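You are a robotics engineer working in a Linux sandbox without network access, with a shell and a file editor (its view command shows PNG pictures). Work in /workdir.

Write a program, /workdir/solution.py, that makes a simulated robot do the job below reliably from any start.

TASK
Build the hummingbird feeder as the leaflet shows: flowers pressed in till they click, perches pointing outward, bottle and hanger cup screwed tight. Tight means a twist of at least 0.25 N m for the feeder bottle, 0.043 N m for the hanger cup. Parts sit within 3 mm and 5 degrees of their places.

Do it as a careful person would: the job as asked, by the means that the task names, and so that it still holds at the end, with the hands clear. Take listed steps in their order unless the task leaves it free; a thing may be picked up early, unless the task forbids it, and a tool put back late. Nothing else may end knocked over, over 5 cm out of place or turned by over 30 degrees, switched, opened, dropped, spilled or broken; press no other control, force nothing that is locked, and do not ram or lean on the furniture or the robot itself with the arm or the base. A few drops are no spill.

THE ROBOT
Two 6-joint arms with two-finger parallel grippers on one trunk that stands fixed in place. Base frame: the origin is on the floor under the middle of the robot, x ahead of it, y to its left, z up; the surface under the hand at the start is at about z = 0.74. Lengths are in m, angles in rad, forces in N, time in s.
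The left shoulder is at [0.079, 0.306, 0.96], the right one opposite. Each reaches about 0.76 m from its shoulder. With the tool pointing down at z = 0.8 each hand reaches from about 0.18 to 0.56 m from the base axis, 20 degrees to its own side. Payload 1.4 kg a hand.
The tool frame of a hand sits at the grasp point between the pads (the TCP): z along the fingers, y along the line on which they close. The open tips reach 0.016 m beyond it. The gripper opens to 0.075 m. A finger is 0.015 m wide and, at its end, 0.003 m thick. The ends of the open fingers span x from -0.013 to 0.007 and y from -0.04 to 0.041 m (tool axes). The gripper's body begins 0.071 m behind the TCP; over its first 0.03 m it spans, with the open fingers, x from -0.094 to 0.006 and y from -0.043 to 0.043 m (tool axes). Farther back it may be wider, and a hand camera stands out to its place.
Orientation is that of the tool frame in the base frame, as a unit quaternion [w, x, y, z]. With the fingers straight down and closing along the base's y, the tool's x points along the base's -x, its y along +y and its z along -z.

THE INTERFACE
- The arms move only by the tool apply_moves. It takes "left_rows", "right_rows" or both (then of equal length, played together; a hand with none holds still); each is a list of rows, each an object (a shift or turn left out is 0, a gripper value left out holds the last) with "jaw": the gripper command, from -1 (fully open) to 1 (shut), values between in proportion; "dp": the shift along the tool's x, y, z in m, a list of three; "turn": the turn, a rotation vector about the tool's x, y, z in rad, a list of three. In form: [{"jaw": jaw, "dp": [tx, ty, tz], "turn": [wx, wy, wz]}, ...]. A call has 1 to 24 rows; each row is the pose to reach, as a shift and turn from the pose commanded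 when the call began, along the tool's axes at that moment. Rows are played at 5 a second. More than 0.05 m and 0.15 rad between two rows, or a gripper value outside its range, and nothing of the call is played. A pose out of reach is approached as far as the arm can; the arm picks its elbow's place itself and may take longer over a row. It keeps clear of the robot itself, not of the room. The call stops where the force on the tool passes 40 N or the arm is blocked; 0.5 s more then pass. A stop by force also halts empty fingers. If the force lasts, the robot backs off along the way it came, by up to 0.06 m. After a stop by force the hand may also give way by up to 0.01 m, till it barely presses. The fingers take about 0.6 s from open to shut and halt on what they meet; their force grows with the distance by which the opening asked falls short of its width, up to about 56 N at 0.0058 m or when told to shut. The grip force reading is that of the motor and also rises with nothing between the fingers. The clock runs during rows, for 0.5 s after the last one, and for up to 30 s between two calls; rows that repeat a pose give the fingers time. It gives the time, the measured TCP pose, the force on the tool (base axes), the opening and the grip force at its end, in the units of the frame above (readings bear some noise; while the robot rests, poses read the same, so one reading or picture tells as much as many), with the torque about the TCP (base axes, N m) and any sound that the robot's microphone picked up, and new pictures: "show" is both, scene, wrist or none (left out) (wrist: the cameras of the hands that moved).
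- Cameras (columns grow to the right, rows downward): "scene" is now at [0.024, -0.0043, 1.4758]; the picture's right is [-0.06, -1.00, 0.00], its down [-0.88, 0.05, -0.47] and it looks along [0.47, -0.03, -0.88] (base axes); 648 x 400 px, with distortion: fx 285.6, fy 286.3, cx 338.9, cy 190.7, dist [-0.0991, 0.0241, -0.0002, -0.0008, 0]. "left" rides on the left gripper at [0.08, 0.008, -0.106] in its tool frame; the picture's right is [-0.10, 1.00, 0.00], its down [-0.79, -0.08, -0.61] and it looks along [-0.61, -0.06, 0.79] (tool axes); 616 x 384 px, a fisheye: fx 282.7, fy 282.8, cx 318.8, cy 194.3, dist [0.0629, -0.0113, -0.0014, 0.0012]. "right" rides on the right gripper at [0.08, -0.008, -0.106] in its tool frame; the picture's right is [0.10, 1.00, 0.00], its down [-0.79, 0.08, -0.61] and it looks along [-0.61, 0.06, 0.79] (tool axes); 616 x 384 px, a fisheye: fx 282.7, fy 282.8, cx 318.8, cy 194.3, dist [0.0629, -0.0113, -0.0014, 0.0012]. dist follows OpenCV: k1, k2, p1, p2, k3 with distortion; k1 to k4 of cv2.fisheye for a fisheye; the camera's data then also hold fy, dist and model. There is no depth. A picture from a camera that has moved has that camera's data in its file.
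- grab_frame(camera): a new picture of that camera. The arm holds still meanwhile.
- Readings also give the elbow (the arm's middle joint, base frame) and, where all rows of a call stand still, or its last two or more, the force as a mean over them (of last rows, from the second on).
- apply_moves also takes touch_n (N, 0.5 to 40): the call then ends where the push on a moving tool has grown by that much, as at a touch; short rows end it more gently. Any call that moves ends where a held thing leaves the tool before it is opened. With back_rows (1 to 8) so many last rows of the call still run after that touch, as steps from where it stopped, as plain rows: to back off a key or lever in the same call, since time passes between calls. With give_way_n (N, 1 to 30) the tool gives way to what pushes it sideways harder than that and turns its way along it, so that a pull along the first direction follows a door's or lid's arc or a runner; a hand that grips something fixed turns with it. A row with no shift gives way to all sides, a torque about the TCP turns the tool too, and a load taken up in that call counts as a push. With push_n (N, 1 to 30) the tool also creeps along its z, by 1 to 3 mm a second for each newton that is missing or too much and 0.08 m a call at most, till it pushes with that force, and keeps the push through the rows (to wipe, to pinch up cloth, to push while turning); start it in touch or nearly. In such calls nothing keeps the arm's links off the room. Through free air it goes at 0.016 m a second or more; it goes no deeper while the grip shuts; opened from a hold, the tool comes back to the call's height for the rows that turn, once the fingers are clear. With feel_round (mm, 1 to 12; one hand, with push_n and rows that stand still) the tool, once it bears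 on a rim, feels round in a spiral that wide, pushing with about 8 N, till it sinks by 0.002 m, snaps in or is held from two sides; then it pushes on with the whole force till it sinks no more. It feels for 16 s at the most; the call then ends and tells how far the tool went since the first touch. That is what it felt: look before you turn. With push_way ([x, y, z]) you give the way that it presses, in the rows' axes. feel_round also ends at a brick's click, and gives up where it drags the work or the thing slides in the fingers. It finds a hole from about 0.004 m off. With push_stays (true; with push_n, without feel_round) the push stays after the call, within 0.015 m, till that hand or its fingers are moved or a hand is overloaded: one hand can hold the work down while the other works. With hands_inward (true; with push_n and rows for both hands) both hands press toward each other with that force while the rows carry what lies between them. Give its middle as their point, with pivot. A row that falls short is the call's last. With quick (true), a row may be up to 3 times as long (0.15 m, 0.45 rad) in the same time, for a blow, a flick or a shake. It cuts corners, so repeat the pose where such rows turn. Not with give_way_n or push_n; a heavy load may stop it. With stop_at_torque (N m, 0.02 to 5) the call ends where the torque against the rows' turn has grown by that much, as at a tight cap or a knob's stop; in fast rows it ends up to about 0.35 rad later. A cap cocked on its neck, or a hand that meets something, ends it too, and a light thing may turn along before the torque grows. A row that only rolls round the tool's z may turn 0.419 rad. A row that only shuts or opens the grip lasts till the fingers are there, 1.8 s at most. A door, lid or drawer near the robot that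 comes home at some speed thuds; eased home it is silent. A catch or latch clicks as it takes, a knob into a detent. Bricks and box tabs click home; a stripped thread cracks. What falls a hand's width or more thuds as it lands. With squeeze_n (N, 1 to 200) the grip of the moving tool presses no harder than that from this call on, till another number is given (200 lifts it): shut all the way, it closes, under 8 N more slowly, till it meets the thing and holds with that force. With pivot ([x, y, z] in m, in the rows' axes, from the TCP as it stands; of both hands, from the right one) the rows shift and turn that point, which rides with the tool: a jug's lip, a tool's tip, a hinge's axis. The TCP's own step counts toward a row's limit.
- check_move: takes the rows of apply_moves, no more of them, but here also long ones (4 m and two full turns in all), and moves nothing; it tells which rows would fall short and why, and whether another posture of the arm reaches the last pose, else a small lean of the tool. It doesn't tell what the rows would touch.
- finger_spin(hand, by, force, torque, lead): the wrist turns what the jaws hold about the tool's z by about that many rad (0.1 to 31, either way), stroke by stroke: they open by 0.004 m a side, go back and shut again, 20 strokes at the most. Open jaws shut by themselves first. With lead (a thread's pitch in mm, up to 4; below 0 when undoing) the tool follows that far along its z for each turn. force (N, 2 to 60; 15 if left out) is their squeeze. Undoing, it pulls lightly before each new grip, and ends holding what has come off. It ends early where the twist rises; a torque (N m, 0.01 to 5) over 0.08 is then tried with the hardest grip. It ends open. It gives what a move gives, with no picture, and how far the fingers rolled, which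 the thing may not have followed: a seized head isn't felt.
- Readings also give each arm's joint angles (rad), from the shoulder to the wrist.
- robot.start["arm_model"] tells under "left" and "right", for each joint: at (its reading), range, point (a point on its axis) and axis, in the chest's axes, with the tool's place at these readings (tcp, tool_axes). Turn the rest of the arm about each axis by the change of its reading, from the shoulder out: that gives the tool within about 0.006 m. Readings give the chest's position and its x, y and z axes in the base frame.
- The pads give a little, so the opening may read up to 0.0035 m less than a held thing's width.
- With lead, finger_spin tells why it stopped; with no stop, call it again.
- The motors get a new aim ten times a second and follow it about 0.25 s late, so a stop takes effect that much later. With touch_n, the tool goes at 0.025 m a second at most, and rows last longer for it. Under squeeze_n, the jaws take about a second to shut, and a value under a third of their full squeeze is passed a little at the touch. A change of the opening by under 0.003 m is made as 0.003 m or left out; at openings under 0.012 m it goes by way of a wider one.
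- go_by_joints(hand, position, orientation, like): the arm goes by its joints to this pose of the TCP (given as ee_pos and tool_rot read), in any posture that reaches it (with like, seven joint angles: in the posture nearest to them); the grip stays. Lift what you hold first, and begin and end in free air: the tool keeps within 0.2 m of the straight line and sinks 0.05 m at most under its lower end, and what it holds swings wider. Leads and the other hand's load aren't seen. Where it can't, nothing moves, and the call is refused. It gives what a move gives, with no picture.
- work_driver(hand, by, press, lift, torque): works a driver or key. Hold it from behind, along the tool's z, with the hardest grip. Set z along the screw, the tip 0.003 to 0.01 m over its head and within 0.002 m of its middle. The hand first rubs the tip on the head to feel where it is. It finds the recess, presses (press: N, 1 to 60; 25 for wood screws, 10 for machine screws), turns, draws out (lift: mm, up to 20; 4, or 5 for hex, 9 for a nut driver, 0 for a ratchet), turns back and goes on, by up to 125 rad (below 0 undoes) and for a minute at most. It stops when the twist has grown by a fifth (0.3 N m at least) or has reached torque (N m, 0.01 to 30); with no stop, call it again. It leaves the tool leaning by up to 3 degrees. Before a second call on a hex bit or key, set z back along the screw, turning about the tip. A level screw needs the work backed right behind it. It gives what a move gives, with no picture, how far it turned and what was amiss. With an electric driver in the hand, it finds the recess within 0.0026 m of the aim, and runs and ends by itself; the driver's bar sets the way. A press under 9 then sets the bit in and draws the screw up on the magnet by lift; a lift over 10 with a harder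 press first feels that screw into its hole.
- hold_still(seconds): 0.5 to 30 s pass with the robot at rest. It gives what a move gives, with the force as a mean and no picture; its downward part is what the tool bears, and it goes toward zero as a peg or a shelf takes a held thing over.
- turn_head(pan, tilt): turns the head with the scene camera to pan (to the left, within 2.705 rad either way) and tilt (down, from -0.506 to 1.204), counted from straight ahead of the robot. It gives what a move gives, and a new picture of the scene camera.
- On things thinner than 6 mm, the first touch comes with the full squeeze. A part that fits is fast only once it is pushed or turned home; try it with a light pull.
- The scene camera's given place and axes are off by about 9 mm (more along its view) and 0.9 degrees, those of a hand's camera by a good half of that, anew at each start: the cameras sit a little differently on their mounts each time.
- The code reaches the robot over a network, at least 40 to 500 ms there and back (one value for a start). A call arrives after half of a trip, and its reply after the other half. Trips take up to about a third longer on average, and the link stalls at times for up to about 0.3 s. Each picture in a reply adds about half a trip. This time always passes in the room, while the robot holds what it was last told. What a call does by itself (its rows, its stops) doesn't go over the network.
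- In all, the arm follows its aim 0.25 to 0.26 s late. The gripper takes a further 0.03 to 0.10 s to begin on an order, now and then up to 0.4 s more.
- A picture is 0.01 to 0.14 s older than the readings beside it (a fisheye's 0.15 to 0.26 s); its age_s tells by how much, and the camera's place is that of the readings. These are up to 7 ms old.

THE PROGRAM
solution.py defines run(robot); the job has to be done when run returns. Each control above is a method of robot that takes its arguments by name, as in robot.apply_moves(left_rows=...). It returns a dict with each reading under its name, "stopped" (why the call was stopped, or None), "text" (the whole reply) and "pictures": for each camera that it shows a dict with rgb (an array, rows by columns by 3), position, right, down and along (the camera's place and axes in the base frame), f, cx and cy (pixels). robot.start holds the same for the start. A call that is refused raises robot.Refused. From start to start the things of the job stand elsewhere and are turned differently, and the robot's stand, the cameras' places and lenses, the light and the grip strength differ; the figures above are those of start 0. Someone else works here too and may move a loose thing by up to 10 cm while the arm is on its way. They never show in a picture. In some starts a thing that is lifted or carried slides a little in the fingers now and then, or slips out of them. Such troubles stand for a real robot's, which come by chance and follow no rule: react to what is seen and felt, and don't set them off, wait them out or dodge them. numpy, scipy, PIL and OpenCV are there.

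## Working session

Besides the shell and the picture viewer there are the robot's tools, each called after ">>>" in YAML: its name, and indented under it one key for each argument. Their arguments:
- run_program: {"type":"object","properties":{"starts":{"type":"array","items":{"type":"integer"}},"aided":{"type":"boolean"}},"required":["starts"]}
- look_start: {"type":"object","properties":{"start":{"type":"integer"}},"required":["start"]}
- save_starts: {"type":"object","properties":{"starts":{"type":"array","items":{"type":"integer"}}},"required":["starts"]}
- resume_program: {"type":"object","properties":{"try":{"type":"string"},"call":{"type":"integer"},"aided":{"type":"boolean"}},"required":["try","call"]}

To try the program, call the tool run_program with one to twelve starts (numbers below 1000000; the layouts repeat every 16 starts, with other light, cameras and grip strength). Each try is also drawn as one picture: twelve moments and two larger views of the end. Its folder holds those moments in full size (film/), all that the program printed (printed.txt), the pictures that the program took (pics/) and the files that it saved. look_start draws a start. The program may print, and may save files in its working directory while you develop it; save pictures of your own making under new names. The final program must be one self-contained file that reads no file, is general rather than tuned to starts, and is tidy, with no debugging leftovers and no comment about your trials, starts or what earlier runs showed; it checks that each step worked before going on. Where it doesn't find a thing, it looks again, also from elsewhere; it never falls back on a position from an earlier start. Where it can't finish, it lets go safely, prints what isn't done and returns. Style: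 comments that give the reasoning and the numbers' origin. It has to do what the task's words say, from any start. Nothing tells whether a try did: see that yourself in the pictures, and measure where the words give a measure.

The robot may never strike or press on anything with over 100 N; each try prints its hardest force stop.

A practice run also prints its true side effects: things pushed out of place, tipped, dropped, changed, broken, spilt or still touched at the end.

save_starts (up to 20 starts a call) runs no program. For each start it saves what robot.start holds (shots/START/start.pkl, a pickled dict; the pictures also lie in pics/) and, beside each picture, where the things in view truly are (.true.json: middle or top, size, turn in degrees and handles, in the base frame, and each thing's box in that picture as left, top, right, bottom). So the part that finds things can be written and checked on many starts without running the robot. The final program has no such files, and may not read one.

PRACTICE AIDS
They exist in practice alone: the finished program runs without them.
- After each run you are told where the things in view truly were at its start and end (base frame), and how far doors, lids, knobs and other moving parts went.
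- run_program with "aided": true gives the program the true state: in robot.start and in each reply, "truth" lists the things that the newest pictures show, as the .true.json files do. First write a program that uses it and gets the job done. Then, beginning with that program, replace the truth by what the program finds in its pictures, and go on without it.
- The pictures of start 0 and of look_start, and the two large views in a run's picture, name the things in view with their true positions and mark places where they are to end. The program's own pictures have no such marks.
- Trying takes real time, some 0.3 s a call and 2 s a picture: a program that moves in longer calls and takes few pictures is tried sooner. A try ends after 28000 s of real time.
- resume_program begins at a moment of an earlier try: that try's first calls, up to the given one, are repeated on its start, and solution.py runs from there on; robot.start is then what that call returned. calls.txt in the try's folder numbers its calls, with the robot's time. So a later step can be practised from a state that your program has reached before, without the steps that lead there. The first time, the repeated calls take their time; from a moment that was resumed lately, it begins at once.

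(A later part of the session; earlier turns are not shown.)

View /workdir/tmp/a.png

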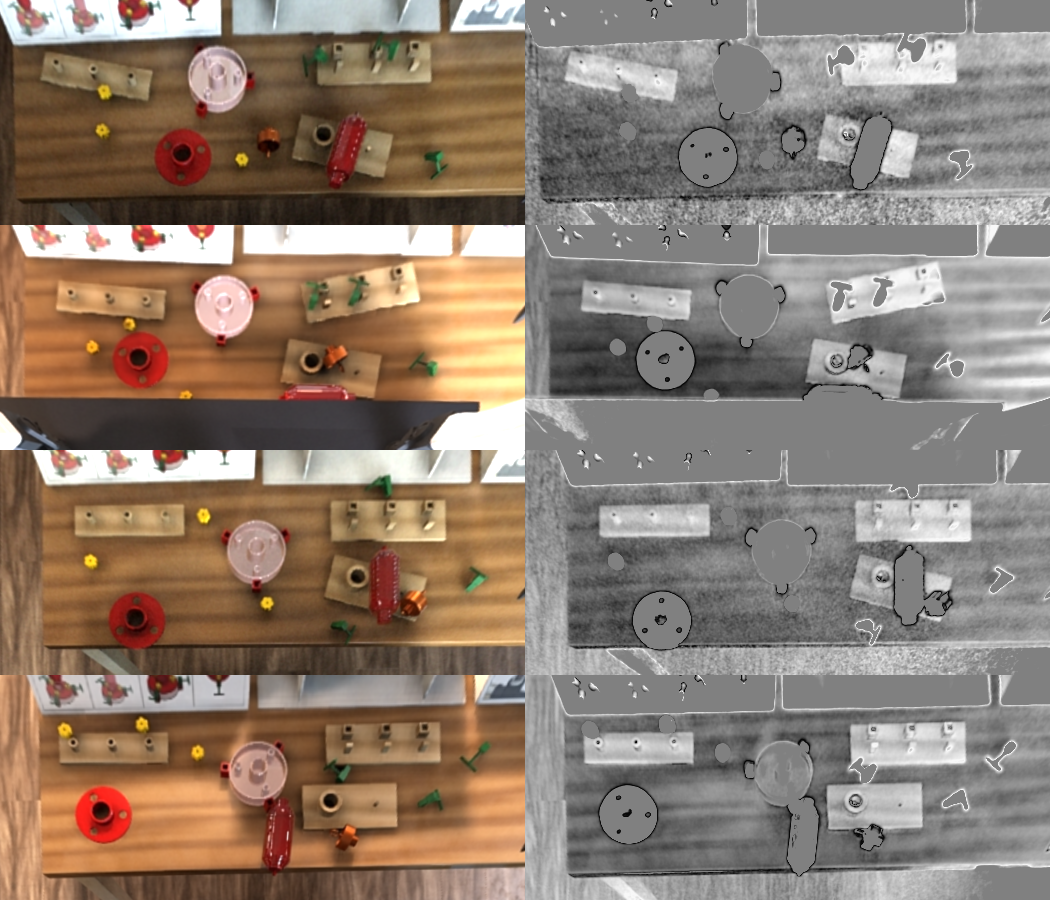

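```bash
cd /workdir/dev; wc -l src/*.py; cat src/10_frames.py src/20_shapes.py
```

```text
   119 src/10_frames.py
   211 src/20_shapes.py
   277 src/30_vision.py
    70 src/40_belief.py
   374 src/50_arm.py
   111 src/55_kinds.py
   212 src/60_scene.py
   143 src/70_motion.py
   149 src/75_finder.py
   182 src/80_plans.py
   232 src/85_handling.py
    70 src/87_sliding.py
    95 src/88_screwing.py
   228 src/90_job.py
  2473 total
"""Build the hummingbird feeder: cover, three flowers, three perches, bottle, hanger cup.

The arms' readings are off by millimetres and degrees, the fits are below a millimetre.  So every
part has a shape model whose outline is fitted to the hand cameras' pictures, and one Kalman filter
estimates the parts' poses together with the errors of the arms and cameras.  Grasps, hand-overs
and paths are searched in that estimate.  Lengths are in m, except that shapes are drawn in mm.
"""
from collections import namedtuple
from itertools import islice

import cv2
import numpy as np
from scipy import fft, ndimage
from scipy.spatial import Delaunay, cKDTree
from scipy.spatial.transform import Rotation

MM = 0.001
DEG = np.pi / 180
TABLE = 0.74
X, Y, Z = np.eye(3)


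class Failed(Exception):
    """A step did not work; the caller may try it another way."""


class Changed(Failed):
    """A thing has turned out to lie otherwise than was planned for."""


class Blocked(Failed):
    """There is no free way for an arm, so it has not moved."""


# ---------------------------------------------------------------- frames (4 x 4, or stacks of them)

def unit(v):
    return v / (np.linalg.norm(v, axis=-1, keepdims=True) + 1e-15)


def ramp(value, zero, one):
    return np.clip((value - zero) / (one - zero), 0, 1)


def frame(rotation=np.eye(3), place=(0, 0, 0)):
    rotation, place = np.asarray(rotation), np.asarray(place)
    out = np.zeros(np.broadcast_shapes(rotation.shape[:-2], place.shape[:-1]) + (4, 4))
    out[..., :3, :3], out[..., :3, 3], out[..., 3, 3] = rotation, place, 1
    return out


def shift(x=0.0, y=0.0, z=0.0):
    return frame(place=np.stack(np.broadcast_arrays(x, y, z), -1))


def turn(axis, angle):
    cross = np.cross(np.eye(3), axis)
    angle = np.asarray(angle, float)[..., None, None]
    return frame(np.eye(3) + np.sin(angle) * cross + (1 - np.cos(angle)) * (cross @ cross))


def inverse(pose):
    back = np.swapaxes(pose[..., :3, :3], -1, -2)
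    return frame(back, -(back @ pose[..., :3, 3:])[..., 0])


def apply(pose, points):
    return np.atleast_2d(points) @ np.swapaxes(pose[..., :3, :3], -1, -2) + pose[..., None, :3, 3]


def to_twist(pose):
    """The shift and the rotation vector of a pose, as six numbers."""
    return np.concatenate([pose[..., :3, 3], Rotation.from_matrix(pose[..., :3, :3]).as_rotvec()], -1)


def from_twist(twist):
    return frame(Rotation.from_rotvec(twist[..., 3:]).as_matrix(), twist[..., :3])


def adjoint(pose):
    """Turns a small motion given in the pose's own axes into one about the base frame's origin."""
    rotation = pose[:3, :3]
    return np.block([[rotation, np.cross(np.eye(3), pose[:3, 3]) @ rotation], [np.zeros((3, 3)), rotation]])


def angle_between(a, b):
    trace = (a[..., :3, :3] * b[..., :3, :3]).sum((-1, -2))
    return np.arccos(np.clip((trace - 1) / 2, -1, 1))


def heading(pose):
    return np.arctan2(pose[1, 0], pose[0, 0])


def facing(direction):
    """Frames whose z points along the given unit vectors."""
    direction = np.asarray(direction, float)
    return turn(Z, np.arctan2(direction[..., 1], direction[..., 0])) @ turn(Y, np.arccos(direction[..., 2]))


def circle(count, period=2 * np.pi):
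    return np.arange(count) * period / count


def combos(*stacks):
    """The product of one frame from each stack, for every choice."""
    out = np.eye(4)[None]
    for stack in stacks:
        out = (out[:, None] @ np.reshape(stack, (1, -1, 4, 4))).reshape(-1, 4, 4)
    return out


def all_turns(directions, rolls, period=2 * np.pi):
    """Evenly spread orientations: z along a Fibonacci spiral, with several rolls about it."""
    k = np.arange(directions)
    return combos(turn(Z, k * np.pi * (3 - 5 ** 0.5)) @ turn(Y, np.arccos(1 - 2 * k / (directions - 1))),
                  turn(Z, circle(rolls, period)))


# ---------------------------------------------------------------- shapes

NOTHING, RED, YELLOW, GREEN, COPPER, CLEAR, BOARD, DARK, TINTED = range(9)


def ring(radius, count, centre=(0, 0), phase=0.0):
    """A polygon that stands for a circle: its corners lie as far outside as its sides lie inside."""
    angle = circle(count) + phase
    return np.add(centre, radius * (1 + (np.pi / count) ** 2 / 3) * np.c_[np.cos(angle), np.sin(angle)])


def polygon(half_width, count):
    angle = circle(count) + np.pi / count
    return half_width / np.cos(np.pi / count) * np.c_[np.cos(angle), np.sin(angle)]


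def oblong(x0, x1, y0, y1):
    return np.array([[x1, y1], [x0, y1], [x0, y0], [x1, y0]], float)


def lifted(loop, z):
    return np.c_[loop, np.full(len(loop), z)]


def loft(sections, hollow=False):
    """A solid through (outline, height) sections, going up its outside and down its inside."""
    loops = [lifted(*section) for section in sections]
    n, m = len(loops[0]), len(loops)
    i, j = np.arange(n), (np.arange(n) + 1) % n
    faces = []
    for k in range(m if hollow else m - 1):
        a, b = k * n, (k + 1) % m * n
        faces += [np.c_[a + i, a + j, b + j], np.c_[a + i, b + j, b + i]]
    if not hollow:
        loops += [loops[0].mean(0), loops[-1].mean(0)]
        top = (m - 1) * n
        faces += [np.c_[np.full(n, m * n), j, i], np.c_[np.full(n, m * n + 1), top + i, top + j]]
    return np.vstack(loops), np.vstack(faces)


def lathe(profile, count, centre=(0, 0), hollow=False):
    return loft([(ring(radius, count, centre), z) for radius, z in profile], hollow)


def tube(outer, inner, z0, z1, count, centre=(0, 0)):
    return lathe([(outer, z0), (outer, z1), (inner, z1), (inner, z0)], count, centre, True)


def square_tube(outer, inner, z0, z1, centre=(0, 0)):
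    return loft([(polygon(h, 4) + centre, z) for h, z in ((outer, z0), (outer, z1), (inner, z1), (inner, z0))], True)


def prism(outline, z0, z1):
    return loft([(outline, z0), (outline, z1)])


def placed(solid, pose):
    return apply(pose, solid[0]), solid[1]


def rod(a, b, radius):
    way = np.subtract(b, a)
    return placed(prism(ring(radius, 10), 0, np.linalg.norm(way)), shift(*a) @ facing(unit(way)))


def plate(outline, holes, z0, z1):
    loops = [outline] + holes
    points = np.vstack(loops)
    owner = np.repeat(np.arange(len(loops)), [len(loop) for loop in loops])
    flat = Delaunay(points).simplices
    flat = flat[~((owner[flat] == owner[flat[:, :1]]).all(1) & (owner[flat[:, 0]] > 0))]
    n = len(points)
    faces = [flat[:, ::-1], flat + n]
    for k in range(len(loops)):
        i = np.flatnonzero(owner == k)
        j = np.roll(i, 1 if k else -1)
        faces += [np.c_[i, j, j + n], np.c_[i, j + n, i + n]]
    return np.vstack([lifted(points, z0), lifted(points, z1)]), np.vstack(faces)


class Shape:
    """A triangle mesh from (solid in mm, colour) pairs, with its edges and points on its skin."""

    def __init__(self, solids):
        starts = np.cumsum([0] + [len(vertices) for (vertices, _), _ in solids])
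        self.vertices = np.vstack([vertices for (vertices, _), _ in solids]) * MM
        self.faces = np.vstack([faces + start for ((_, faces), _), start in zip(solids, starts)])
        self.colours = np.concatenate([np.full(len(faces), colour) for (_, faces), colour in solids])
        self.glossy = self.colours == TINTED
        self.colours[self.glossy] = RED
        a, b, c = np.moveaxis(self.vertices[self.faces], 1, 0)
        self.normals = unit(np.cross(b - a, c - a))
        pairs = np.sort(np.vstack([self.faces[:, [k, k - 1]] for k in range(3)]), 1)
        order = np.lexsort(pairs.T)
        sides = (order % len(self.faces)).reshape(-1, 2)
        bend = (self.normals[sides[:, 0]] * self.normals[sides[:, 1]]).sum(1)
        bent = bend < 0.99999
        self.edges, self.sides, self.sharp = pairs[order][::2][bent], sides[bent], bend[bent] < 0.5
        self.centre = (self.vertices.min(0) + self.vertices.max(0)) / 2
        self.radius = np.linalg.norm(self.vertices - self.centre, axis=1).max()
        self._skins, self._tree = {}, None

    def skin(self, spacing):
        """Points on the surface, one for each cube of that size, and their colours."""
        if spacing not in self._skins:
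            corners = self.vertices[self.faces]
            area = np.linalg.norm(np.cross(corners[:, 1] - corners[:, 0], corners[:, 2] - corners[:, 0]), axis=1)
            face = np.repeat(np.arange(len(area)), np.ceil(2.5 * area / spacing ** 2).astype(int))
            shares = np.random.default_rng(0).dirichlet([1, 1, 1], len(face))
            points = (corners[face] * shares[..., None]).sum(1)
            keep = np.unique(np.round(points / spacing) @ [1, 1e3, 1e6], return_index=True)[1]
            self._skins[spacing] = points[keep], self.colours[face[keep]]
        return self._skins[spacing]

    def distance(self, points, limit):
        if self._tree is None:
            self._tree = cKDTree(self.skin(1.2 * MM)[0])
        return np.minimum(self._tree.query(points, distance_upper_bound=limit, eps=0.05)[0], limit)


# The sizes below come from fitting these shapes to close pictures of the parts.  A part's z runs
# up its axis as mounted, from the end that goes in first.
THIRDS = circle(3)
TUBE_CIRCLE, SOCKET_CIRCLE = 40, 65


def on_thirds(radius):
    return radius * np.c_[np.cos(THIRDS), np.sin(THIRDS)]


def basin_shape(outer=56.6, inner=53.1, foot=3, rim=26, floor=4.7, neck_outer=17.2, neck_inner=13.6, neck_top=38.6,
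                tube_outer=7.2, tube_inner=4.3, tube_top=32.2, socket_outer=8.3, socket_inner=5.3,
                socket_foot=0.9, socket_top=22.2):
    socket = square_tube(socket_outer, socket_inner, socket_foot, socket_top, (SOCKET_CIRCLE, 0))
    return Shape([(lathe([(outer, foot), (outer, rim), (inner, rim), (inner, floor)], 48), CLEAR),
                  (tube(neck_outer, neck_inner, floor, neck_top, 24), CLEAR)]
                 + [(tube(tube_outer, tube_inner, floor, tube_top, 14, c), CLEAR) for c in on_thirds(TUBE_CIRCLE)]
                 + [(placed(socket, turn(Z, a)), RED) for a in THIRDS])


def cover_shape(outer=57, thick=3, hole=8.1, collar_outer=23.3, collar_inner=18.3, top=17.6):
    holes = [ring(collar_inner + 1, 24)] + [ring(hole, 16, c) for c in on_thirds(TUBE_CIRCLE)]
    return Shape([(plate(ring(outer, 48), holes, 0, thick), RED),
                  (tube(collar_outer, collar_inner, 0.01, top, 32), RED)])


def flower_shape(stem=3.7, tip=2.3, under=15.7, top=23.5, petal=4.95, petal_circle=7.5):
    angle = circle(36)
    aside = (angle + np.pi / 6) % (np.pi / 3) - np.pi / 6
    reach = petal_circle * np.cos(aside) + np.sqrt(petal ** 2 - (petal_circle * np.sin(aside)) ** 2)
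    head = reach[:, None] * np.c_[np.cos(angle), np.sin(angle)]
    return Shape([(lathe([(tip, 0), (stem, 1.5), (stem, under + 1)], 12), YELLOW), (prism(head, under, top), YELLOW)])


def perch_shape(peg=5.05, tip=3.5, taper=2.8, under=18.8, block=6.55, top=34.2, arm_z=25, arm=33.5, bar=21.1, wire=2.5):
    return Shape([(loft([(polygon(tip, 4), 0), (polygon(peg, 4), taper), (polygon(peg, 4), under + 1)]), GREEN),
                  (prism(polygon(block, 4), under, top), GREEN),
                  (rod((0, 0, arm_z), (arm, 0, arm_z), wire), GREEN),
                  (rod((arm, -bar, arm_z), (arm, bar, arm_z), wire), GREEN)])


def bottle_shape(neck=12.6, neck_top=19.3, shoulder=22.5, belly=27.7, belly0=29, belly1=117.5, crown=18.5,
                 crown_top=132, cap=12.3, cap_top=136, stud=3.6, top=147):
    wall = [(neck, 0), (neck, neck_top), (shoulder, neck_top + 0.1), *((belly, z) for z in np.linspace(belly0, belly1, 5)), (crown, crown_top)]
    return Shape([(lathe(wall, 64), TINTED), (lathe([(cap, crown_top + 0.01), (cap, cap_top), (stud, cap_top), (stud, top)], 20), RED)])


def cup_shape(boss=9.4, bore=5.2, under=12.9, outer=22.6, inner=20.3, rim=32.8, eye=8.6, eye_z=47, wire=1.6):
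    wall = [(bore, 9), (bore, 0), (boss, 0), (boss, under), (outer, under), (outer, rim), (inner, rim), (inner, under + 2)]
    hoop = lathe([(eye + wire * np.cos(a), wire * np.sin(a)) for a in circle(6)], 14, hollow=True)
    return Shape([(lathe(wall, 24), COPPER), (rod((0, 0, under), (0, 0, eye_z - eye), wire), COPPER),
                  (placed(hoop, shift(z=eye_z) @ turn(X, np.pi / 2)), COPPER)])


def board_shape(length, width, fittings):
    slab = prism(oblong(-length / 2, length / 2, -width / 2, width / 2), 0, 8)
    return Shape([(solid, BOARD) for solid in [slab] + fittings])


def rack_shape(ring_x=-46, outer=22.2, inner=14.4, top=29.6, pin_x=48, pin=2.5, pin_top=21):
    return board_shape(190, 90, [tube(outer, inner, 7, top, 20, (ring_x, 0)),
                                 prism(ring(pin, 8, (pin_x, 0)), 7, pin_top)])


def flower_board_shape(pitch=77, outer=9.2, inner=4.6, top=23):
    return board_shape(220, 60, [tube(outer, inner, 7, top, 12, (x, 0)) for x in (-pitch, 0, pitch)])


def perch_board_shape(pitch=76.6, socket_y=18.2, outer=10, inner=5.9, socket_top=23.8, post_y=-16.3, post_x=6, post=3.9, top=28.6):
    places = (-pitch, 0, pitch)
    return board_shape(230, 80, [square_tube(outer, inner, 7, socket_top, (x, socket_y)) for x in places]
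                       + [prism(oblong(x - post_x, x + post_x, post_y - post, post_y + post), 7, top) for x in places])


# A finger in the tool frame: z, its slanted edge's x (the straight edge is at FINGER_EDGE), and how
# far its inner and outer faces lie from the pad's plane.
FINGER = np.array([[-56, -96.3, 3.8, 26], [-42, -62.2, 3.1, 20.5], [-30, -45.7, 2.5, 15.4], [-20, -37.2, 1.9, 11],
                   [-10, -28.3, 1.4, 7.1], [0, -20, 0.9, 5.5], [8, -11.8, 0.4, 4], [14.8, -3.8, 0, 3]])
FINGER_EDGE = 7.6
FULL_OPENING = 0.075


def fingers_shape(opening):
    half = opening / MM / 2
    shape = Shape([(loft([(oblong(x, FINGER_EDGE, *sorted([side * (half + inner), side * (half + outer)])), z)
                          for z, x, inner, outer in FINGER]), DARK) for side in (-1, 1)])
    # The rear half is seen against the equally dark gripper, so it has no outline.
    shape.colours[shape.vertices[shape.faces, 2].min(1) < -31 * MM] = NOTHING
    return shape
```

```bash
cd /workdir/dev; cat src/30_vision.py src/40_belief.py
```

```text
# ---------------------------------------------------------------- pictures

WOOD = np.array([0.31, 0.43])  # the table's log(R/G) and log(G/B); a camera's cast is counted from it
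GRAZING = 0.39  # seen more flatly than this (a sine), the bottle's tinted wall mirrors the room and is not red


def chroma(image):
    logs = np.log(np.maximum(image, 0) + 4)  # the 4 keeps the grain of dark pixels from looking coloured
    return logs[..., 0] - logs[..., 1], logs[..., 1] - logs[..., 2]


def colour_cast(rgb):
    a, b = chroma(rgb.astype(np.float32))
    wood = (a > 0.2) & (a < 0.5) & (b > 0.3) & (b < 0.65)
    if wood.sum() < 2000:
        return np.zeros(2)
    return np.array([np.median(a[wood]), np.median(b[wood])]) - WOOD


def likeness(colour, image, cast):
    """How far (0 to 1) each pixel has that colour.  Ratios of channels, so shade does not matter.

    Typical (a, b): red (1.4, 0.1), yellow (0.2, 1.5), green (-0.5, 0.5), copper (0.7, 0.85), the clear
    basin (0.18, 0.05), boards (0.2, 0.33).  The ramps run between these and the table's.
    """
    a, b = chroma(image)
    a, b = a - cast[0], b - cast[1]
    if colour == RED:
        return ramp(a - b, 0.25, 0.7)
    if colour == YELLOW:
        return ramp(b - a, 0.35, 0.9) * ramp(a, -0.2, -0.05)
    if colour == GREEN:
        return ramp(a, 0.1, -0.3) * ramp(b, 0.08, 0.22)
    if colour == COPPER:
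        return ramp(a + b, 0.85, 1.35) * ramp(abs(a - b), 0.75, 0.45)
    if colour == CLEAR:
        return ramp(b, 0.36, 0.16) * ramp(a, 0.02, 0.1) * ramp(a - b, 0.7, 0.35)
    if colour == BOARD:
        # Light thrown back by red things shifts a by more than a board does, so only steps in this tell.
        wooden = ramp(a, 0.02, 0.1) * ramp(a, 0.7, 0.55) * ramp(b, 0.12, 0.22) * ramp(b, 0.9, 0.7)
        return wooden * np.clip((WOOD[0] - a) / 0.13, -1.5, 1.5)
    return ramp(image.max(-1), 130, 50) * (0.5 + 0.5 * ramp(b, 0.4, 0.2))  # the fingers: darker and greyer than shade


def cast_rays(triangles, rays):
    """For unit rays from the origin: distance to the nearest front-facing triangle, and its index."""
    a, b, c = np.moveaxis(triangles, 1, 0)
    single = rays.astype(np.float32)
    inside = True
    for u, v in ((a, b), (b, c), (c, a)):
        inside = inside & (single @ np.cross(u, v).T.astype(np.float32) <= 0)
    ray, face = np.nonzero(inside)
    normal = np.cross(b - a, c - a)[face]
    depth = (normal * a[face]).sum(1) / ((normal * rays[ray]).sum(1) - 1e-20)
    order = np.argsort(-depth)
    order = order[depth[order] > 0]
    distance, index = np.full(len(rays), 9.0), np.full(len(rays), -1)
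    distance[ray[order]], index[ray[order]] = depth[order], face[order]
    return distance, index


class View:
    """One picture, with its lens and the pose that its camera is believed to have had."""

    def __init__(self, picture, camera, cast):
        self.image = cv2.GaussianBlur(picture["rgb"].astype(np.float32), (0, 0), 0.6)
        self.camera, self.cast, self.pose = camera, cast, camera.pose()
        self.focal = np.array([picture["f"], picture["fy"]])
        self.middle = np.array([picture["cx"], picture["cy"]])
        self.dist, self.fisheye = np.asarray(picture["dist"], float), picture["model"] == "fisheye"

    def project(self, points):
        """Pixels of points given in the camera's frame, by OpenCV's two lens models."""
        x, y, z = np.moveaxis(points, -1, 0)
        k = self.dist
        if self.fisheye:
            r = np.hypot(x, y) + 1e-12
            angle = np.arctan2(r, z)
            gain = angle * np.polyval([k[3], k[2], k[1], k[0], 1], angle ** 2) / r
            return np.stack([x * gain, y * gain], -1) * self.focal + self.middle
        x, y = x / z, y / z
        r2 = x * x + y * y
        gain = np.polyval([k[4], k[1], k[0], 1], r2)
        return np.stack([x * gain + 2 * k[2] * x * y + k[3] * (r2 + 2 * x * x),
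                         y * gain + k[2] * (r2 + 2 * y * y) + 2 * k[3] * x * y], -1) * self.focal + self.middle

    def shows(self, points):
        """Whether points in the camera's frame are in the picture; a fisheye is black beyond 1 rad."""
        pixels = self.project(points)
        return ((unit(points)[..., 2] > 0.54) & (pixels > 4).all(-1)
                & (pixels < np.array(self.image.shape[1::-1]) - 5).all(-1))

    def sample(self, pixels):
        pixels = pixels.astype(np.float32)
        return cv2.remap(self.image, pixels[..., 0], pixels[..., 1], cv2.INTER_CUBIC)

    def from_above(self, xs, ys, z):
        """The picture as it falls on a level plane (rows along x), black where it does not reach."""
        grid = np.stack(np.broadcast_arrays(xs[:, None], ys[None], z), -1)
        points = apply(inverse(self.pose), grid)
        return self.sample(self.project(points)) * self.shows(points)[..., None]

    def onto_plane(self, points, z):
        """Where the camera sees these points against a level plane (x and y)."""
        eye = self.pose[:3, 3]
        return eye[:2] + (points[..., :2] - eye[:2]) * (z - eye[2]) / np.minimum(points[..., 2:] - eye[2], -0.01)

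    def outline(self, shape, pose, bodies):
        """Visible points, 3 px apart, on a shape's silhouette and creases.  bodies: all that may hide them.

        Gives the points in the camera's frame, the way across the edge from its nearer to its farther side,
        and the colours on these two sides.
        """
        to_camera = inverse(self.pose)

        def seen(body, body_pose):
            local = to_camera @ body_pose
            vertices = apply(local, body.vertices)
            square = -((body.normals @ local[:3, :3].T) * unit(vertices[body.faces].mean(1))).sum(1)
            return vertices, square > GRAZING * body.glossy

        def cone(body, body_pose):
            centre = apply(to_camera @ body_pose, body.centre)[0]
            ratio = body.radius / np.linalg.norm(centre)
            return unit(centre), np.arcsin(ratio) if ratio < 1 else np.pi

        vertices, front = seen(shape, pose)
        sides = front[shape.sides]
        edge = np.flatnonzero((sides[:, 0] != sides[:, 1]) | (shape.sharp & sides.all(1)))
        a, b = vertices[shape.edges[edge, 0]], vertices[shape.edges[edge, 1]]
        length = np.linalg.norm(unit(a) - unit(b), axis=1) * self.focal[0] + 1e-9
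        ends = np.cumsum(length)
        step = np.clip(ends[-1] / 150, 1.5, 3.0)
        along = np.arange(step / 2, ends[-1], step)
        k = np.searchsorted(ends, along)
        points = b[k] + (a[k] - b[k]) * ((ends[k] - along) / length[k])[:, None]
        inside = self.shows(points)
        # Where it is seen nearly end on, it is too uncertain where a tinted wall begins to mirror.
        inside &= ~shape.glossy[shape.sides[edge[k], 0]] | (abs((unit(b[k] - a[k]) * unit(points)).sum(1)) < 0.8)
        points, k = points[inside], k[inside]
        across = unit(np.cross(b[k] - a[k], points))

        axis, spread = cone(shape, pose)
        triangles, colours = [], []
        for body, body_pose in bodies:
            other_axis, other_spread = cone(body, body_pose)
            if np.arccos(np.clip(axis @ other_axis, -1, 1)) < spread + other_spread:
                vertices, front = seen(body, body_pose)
                triangles.append(vertices[body.faces[front]])
                colours.append(body.colours[front])
        triangles, colours = np.vstack(triangles), np.concatenate(colours + [[NOTHING]])
        (d0, f0), (d1, f1) = (cast_rays(triangles, unit(unit(points) + side * 0.7 / self.focal[0] * across))
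                              for side in (-1, 1))
        flip = d1 < d0
        near, far = colours[np.where(flip, f1, f0)], colours[np.where(flip, f0, f1)]
        # Just inside a rounded silhouette the surface is already several mm nearer than the edge.
        depth = np.linalg.norm(points, axis=1)
        keep = ((np.maximum(d0, d1) > depth - 2 * MM) & (np.minimum(d0, d1) > depth - 12 * MM)
                & np.isin(near, shape.colours) & (near != NOTHING)
                & ((abs(d0 - d1) > 2 * MM) | shape.sharp[edge[k]] | (near != far)))
        return points[keep], np.where(flip[:, None], -across, across)[keep], near[keep], far[keep]

    def find_edges(self, pixels, normals, near, far, reach):
        """How far along its normal each edge point's match lies in the picture, and a weight for it.

        A match is a peak of the colour gradient where the shape's colour ends; shadows do not pass that.
        """
        offsets = np.arange(-reach - 2, reach + 2.01, 0.5)
        strip = self.sample(pixels[:, None] + normals[:, None] * offsets[:, None])
        slope = np.linalg.norm(strip[:, 2:] - strip[:, :-2], axis=2)
        before, here, after = slope[:, 2:-4], slope[:, 3:-3], slope[:, 4:-2]
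        offsets = offsets[4:-4]
        own = np.zeros(strip.shape[:2])
        for colour in np.unique(near):
            own[near == colour] = likeness(colour, strip[near == colour], self.cast)
        inner, outer = own[:, :-8], own[:, 8:]
        gate = ramp(np.where((near == far)[:, None], np.maximum(inner, outer), inner - outer), 0, 0.5)
        gate = gate * ramp(here, 2, 7) * (here >= before) * (here > after)
        best = (gate * np.minimum(here, 40) ** 0.5 * np.exp(-(offsets / reach) ** 2)).argmax(1)
        pick = np.arange(len(best)), best
        bend = np.minimum(before[pick] - 2 * here[pick] + after[pick], -1e-6)
        return offsets[best] + np.clip(0.25 * (before[pick] - after[pick]) / bend, -0.3, 0.3), gate[pick]

    def measure(self, shape, pose, bodies, reach):
        """Normal equations (6 x 6, 6) for the motion that lays the shape on its edges in the picture,
        and the counts of outline points (found, expected)."""
        points, across, near, far = self.outline(shape, pose, bodies)
        crease = near == far
        if crease.all():
            return np.zeros((6, 6)), np.zeros(6), np.zeros(2)
        pixels = self.project(points)
        slopes = np.stack([self.project(points + 1e-6 * axis) - pixels for axis in np.eye(3)], -1) / 1e-6
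        tangent = unit((slopes @ np.cross(across, points)[..., None])[..., 0])
        normals = np.c_[tangent[:, 1], -tangent[:, 0]]
        pull = (normals[:, None] @ slopes)[:, 0]
        outward = np.sign((pull * across).sum(1))[:, None]
        offset, weight = self.find_edges(pixels, normals * outward, near, far, reach)
        # Creases are faint and close together, so they only count once the silhouette is in place.
        share = np.where(crease, 0.4 * (reach <= 3), 1.0)
        count = np.array([(share * (weight > 0.3) * ramp(abs(offset), 1.6, 0.6)).sum(), share.sum()])
        weight = weight * share / (1 + (offset / (0.4 * reach)) ** 2) ** 2
        # Neighbours share their errors (blur, glints, the shape's own): only so many count as independent.
        weight *= min(1.0, (15 if shape.glossy.any() else 40) / share.sum()) / (0.2 * reach) ** 2
        pull = pull * outward @ self.pose[:3, :3].T
        rows = np.c_[pull, np.cross(apply(self.pose, points), pull)]
        return rows.T @ (rows * weight[:, None]), rows.T @ (weight * offset), count


def match_poses(views, points, colours, turns, around, reach, heights, count, hide):
    """Poses of a body on the table that best explain the colour patches near a place, best first.

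    Each turn's silhouette is drawn on a level plane and slid over the picture of that plane, by FFT.
    hide: points of other known things, whose patches are blanked.
    """
    centre = (points.min(0) + points.max(0)) / 2
    radius = np.linalg.norm(points - centre, axis=1).max()
    cell = match_cell(radius)
    size = fft.next_fast_len(int(2 * (1.15 * radius + reach) / cell) + 4, True)
    steps = (np.arange(size) - size // 2) * cell
    plane = TABLE + min(radius / 2, 0.02)
    # A band-pass makes the score rest on outlines, so that it bears gaps and touching neighbours.
    wave = np.hypot(*np.meshgrid(fft.fftfreq(size), fft.rfftfreq(size), indexing="ij")) * 2 * np.pi
    band = (np.exp(-(0.5 * wave) ** 2) * (1 - 0.9 * np.exp(-(3 * wave) ** 2))).astype(np.float32)
    patches = []
    for view in views:
        patch = view.from_above(around[0] + steps, around[1] + steps, plane)
        free = 1 - stamp(view.onto_plane(hide, plane), around[0] + steps, around[1] + steps)
        patches.append({c: fft.rfft2((likeness(c, patch, view.cast) * free).astype(np.float32))
                        for c in np.unique(colours)})
    found = []
    slide = fft.fftfreq(size) * size * cell
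    too_far = np.hypot(slide[:, None], slide) > reach
    for some in np.array_split(turns, len(turns) * max(len(points), size * size) // 400000 + 1):
        cloud = apply(some, points - centre)
        middle = np.c_[np.tile(around[:2], (len(some), 1)), TABLE - cloud[..., 2].min(1)]
        cloud += middle[:, None]
        total = np.zeros((len(heights), len(some), size, size), np.float32)
        for view, patch in zip(views, patches):
            order = np.argsort(cloud[..., 2], axis=1) if len(patch) > 1 else np.arange(len(points))[None]
            cells = np.round((view.onto_plane(cloud, plane) - around[:2]) / cell).astype(int) + size // 2
            cells = np.take_along_axis(np.clip(cells, 0, size - 1), order[..., None], 1)
            drawn = np.zeros((len(some), size, size), np.uint8)
            drawn[np.arange(len(some))[:, None], cells[..., 0], cells[..., 1]] = colours[order]
            spectra = {c: fft.rfft2((drawn == c).astype(np.float32)) for c in patch}
            score = fft.irfft2(sum(spectra[c].conj() * band * patch[c] for c in patch), (size, size))
            score /= np.sqrt(sum(abs(s) ** 2 * band for s in spectra.values()).sum((1, 2)))[:, None, None]
            spot = np.r_[around[:2], plane]
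            for k, height in enumerate(heights):
                parallax = (view.onto_plane(spot + height * Z, plane) - spot[:2]) / cell
                total[k] += np.roll(score, -np.round(parallax).astype(int), (1, 2))
        total[:, :, too_far] = -np.inf
        flat = np.moveaxis(total, 0, 1).reshape(len(some), -1)
        k, i, j = np.unravel_index(flat.argmax(1), (len(heights), size, size))
        poses = frame(place=middle + np.c_[slide[i], slide[j], np.take(heights, k)]) @ some @ shift(*-centre)
        found += zip(flat.max(1), poses)
    best = []
    for _, pose in sorted(found, key=lambda entry: -entry[0]):
        if all(angle_between(pose, other) > 0.4 for other in best):
            best.append(pose)
        if len(best) == count:
            break
    return best


def match_cell(radius):
    return float(np.clip(round(radius / 14, 4), 1.5 * MM, 4 * MM))


def stamp(points, xs, ys):
    """A map over xs, ys that is 1 in and next to the cells that hold the points."""
    cells = np.round((points - [xs[0], ys[0]]) / (xs[1] - xs[0])).astype(int)
    cells = cells[(cells >= 0).all(1) & (cells < [len(xs), len(ys)]).all(1)]
    out = np.zeros((len(xs), len(ys)), np.uint8)
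    out[cells[:, 0], cells[:, 1]] = 1
    return cv2.dilate(out, np.ones((3, 3), np.uint8))


# ---------------------------------------------------------------- the estimate

class Belief:
    """The joint covariance of all estimated quantities."""

    def __init__(self):
        self.nodes, self.covariance = [], np.zeros((0, 0))

    def add(self, node, size):
        start = len(self.covariance)
        self.covariance = np.pad(self.covariance, (0, size))
        self.nodes.append(node)
        return slice(start, start + size)

    def step(self, normal, gradient):
        """One Gauss-Newton step of the iterated Kalman update; gives the covariance that it would leave."""
        drift = np.concatenate([node.drift() for node in self.nodes])
        after = np.linalg.solve(np.eye(len(drift)) + self.covariance @ normal, self.covariance)
        change = after @ (gradient + normal @ drift) - drift
        for node in self.nodes:
            node.step(change[node.slot])
        return (after + after.T) / 2

    def accept(self, covariance):
        self.covariance = covariance
        for node in self.nodes:
            node.prior = node.value


def spread(lengths, angles):
    return np.r_[np.broadcast_to(lengths, 3), np.broadcast_to(angles, 3)]


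class Node:
    """A frame whose pose in its parent frame is estimated."""

    def __init__(self, belief, parent, value, deviation):
        self.belief, self.slot = belief, belief.add(self, len(deviation))
        self.reset(parent, value, deviation)

    def reset(self, parent, value, deviation):
        self.parent, self.value, self.prior = parent, value, value
        self.belief.covariance[self.slot] = self.belief.covariance[:, self.slot] = 0
        self.loosen(deviation)

    def blur(self, deviation):
        return np.diag(np.square(deviation))

    def loosen(self, deviation):
        self.belief.covariance[self.slot, self.slot] += self.blur(deviation)

    def pose(self):
        return self.value if self.parent is None else self.parent.pose() @ self.value

    def motions(self):
        return adjoint(self.pose())

    def jacobian(self):
        """How the frame moves (about the base frame's origin) with each estimated quantity."""
        out = np.zeros((6, len(self.belief.covariance))) if self.parent is None else self.parent.jacobian()
        out[:, self.slot] += self.motions()
        return out

    def drift(self):
        return to_twist(inverse(self.prior) @ self.value)

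    def step(self, change):
        self.value = self.value @ from_twist(change)
```

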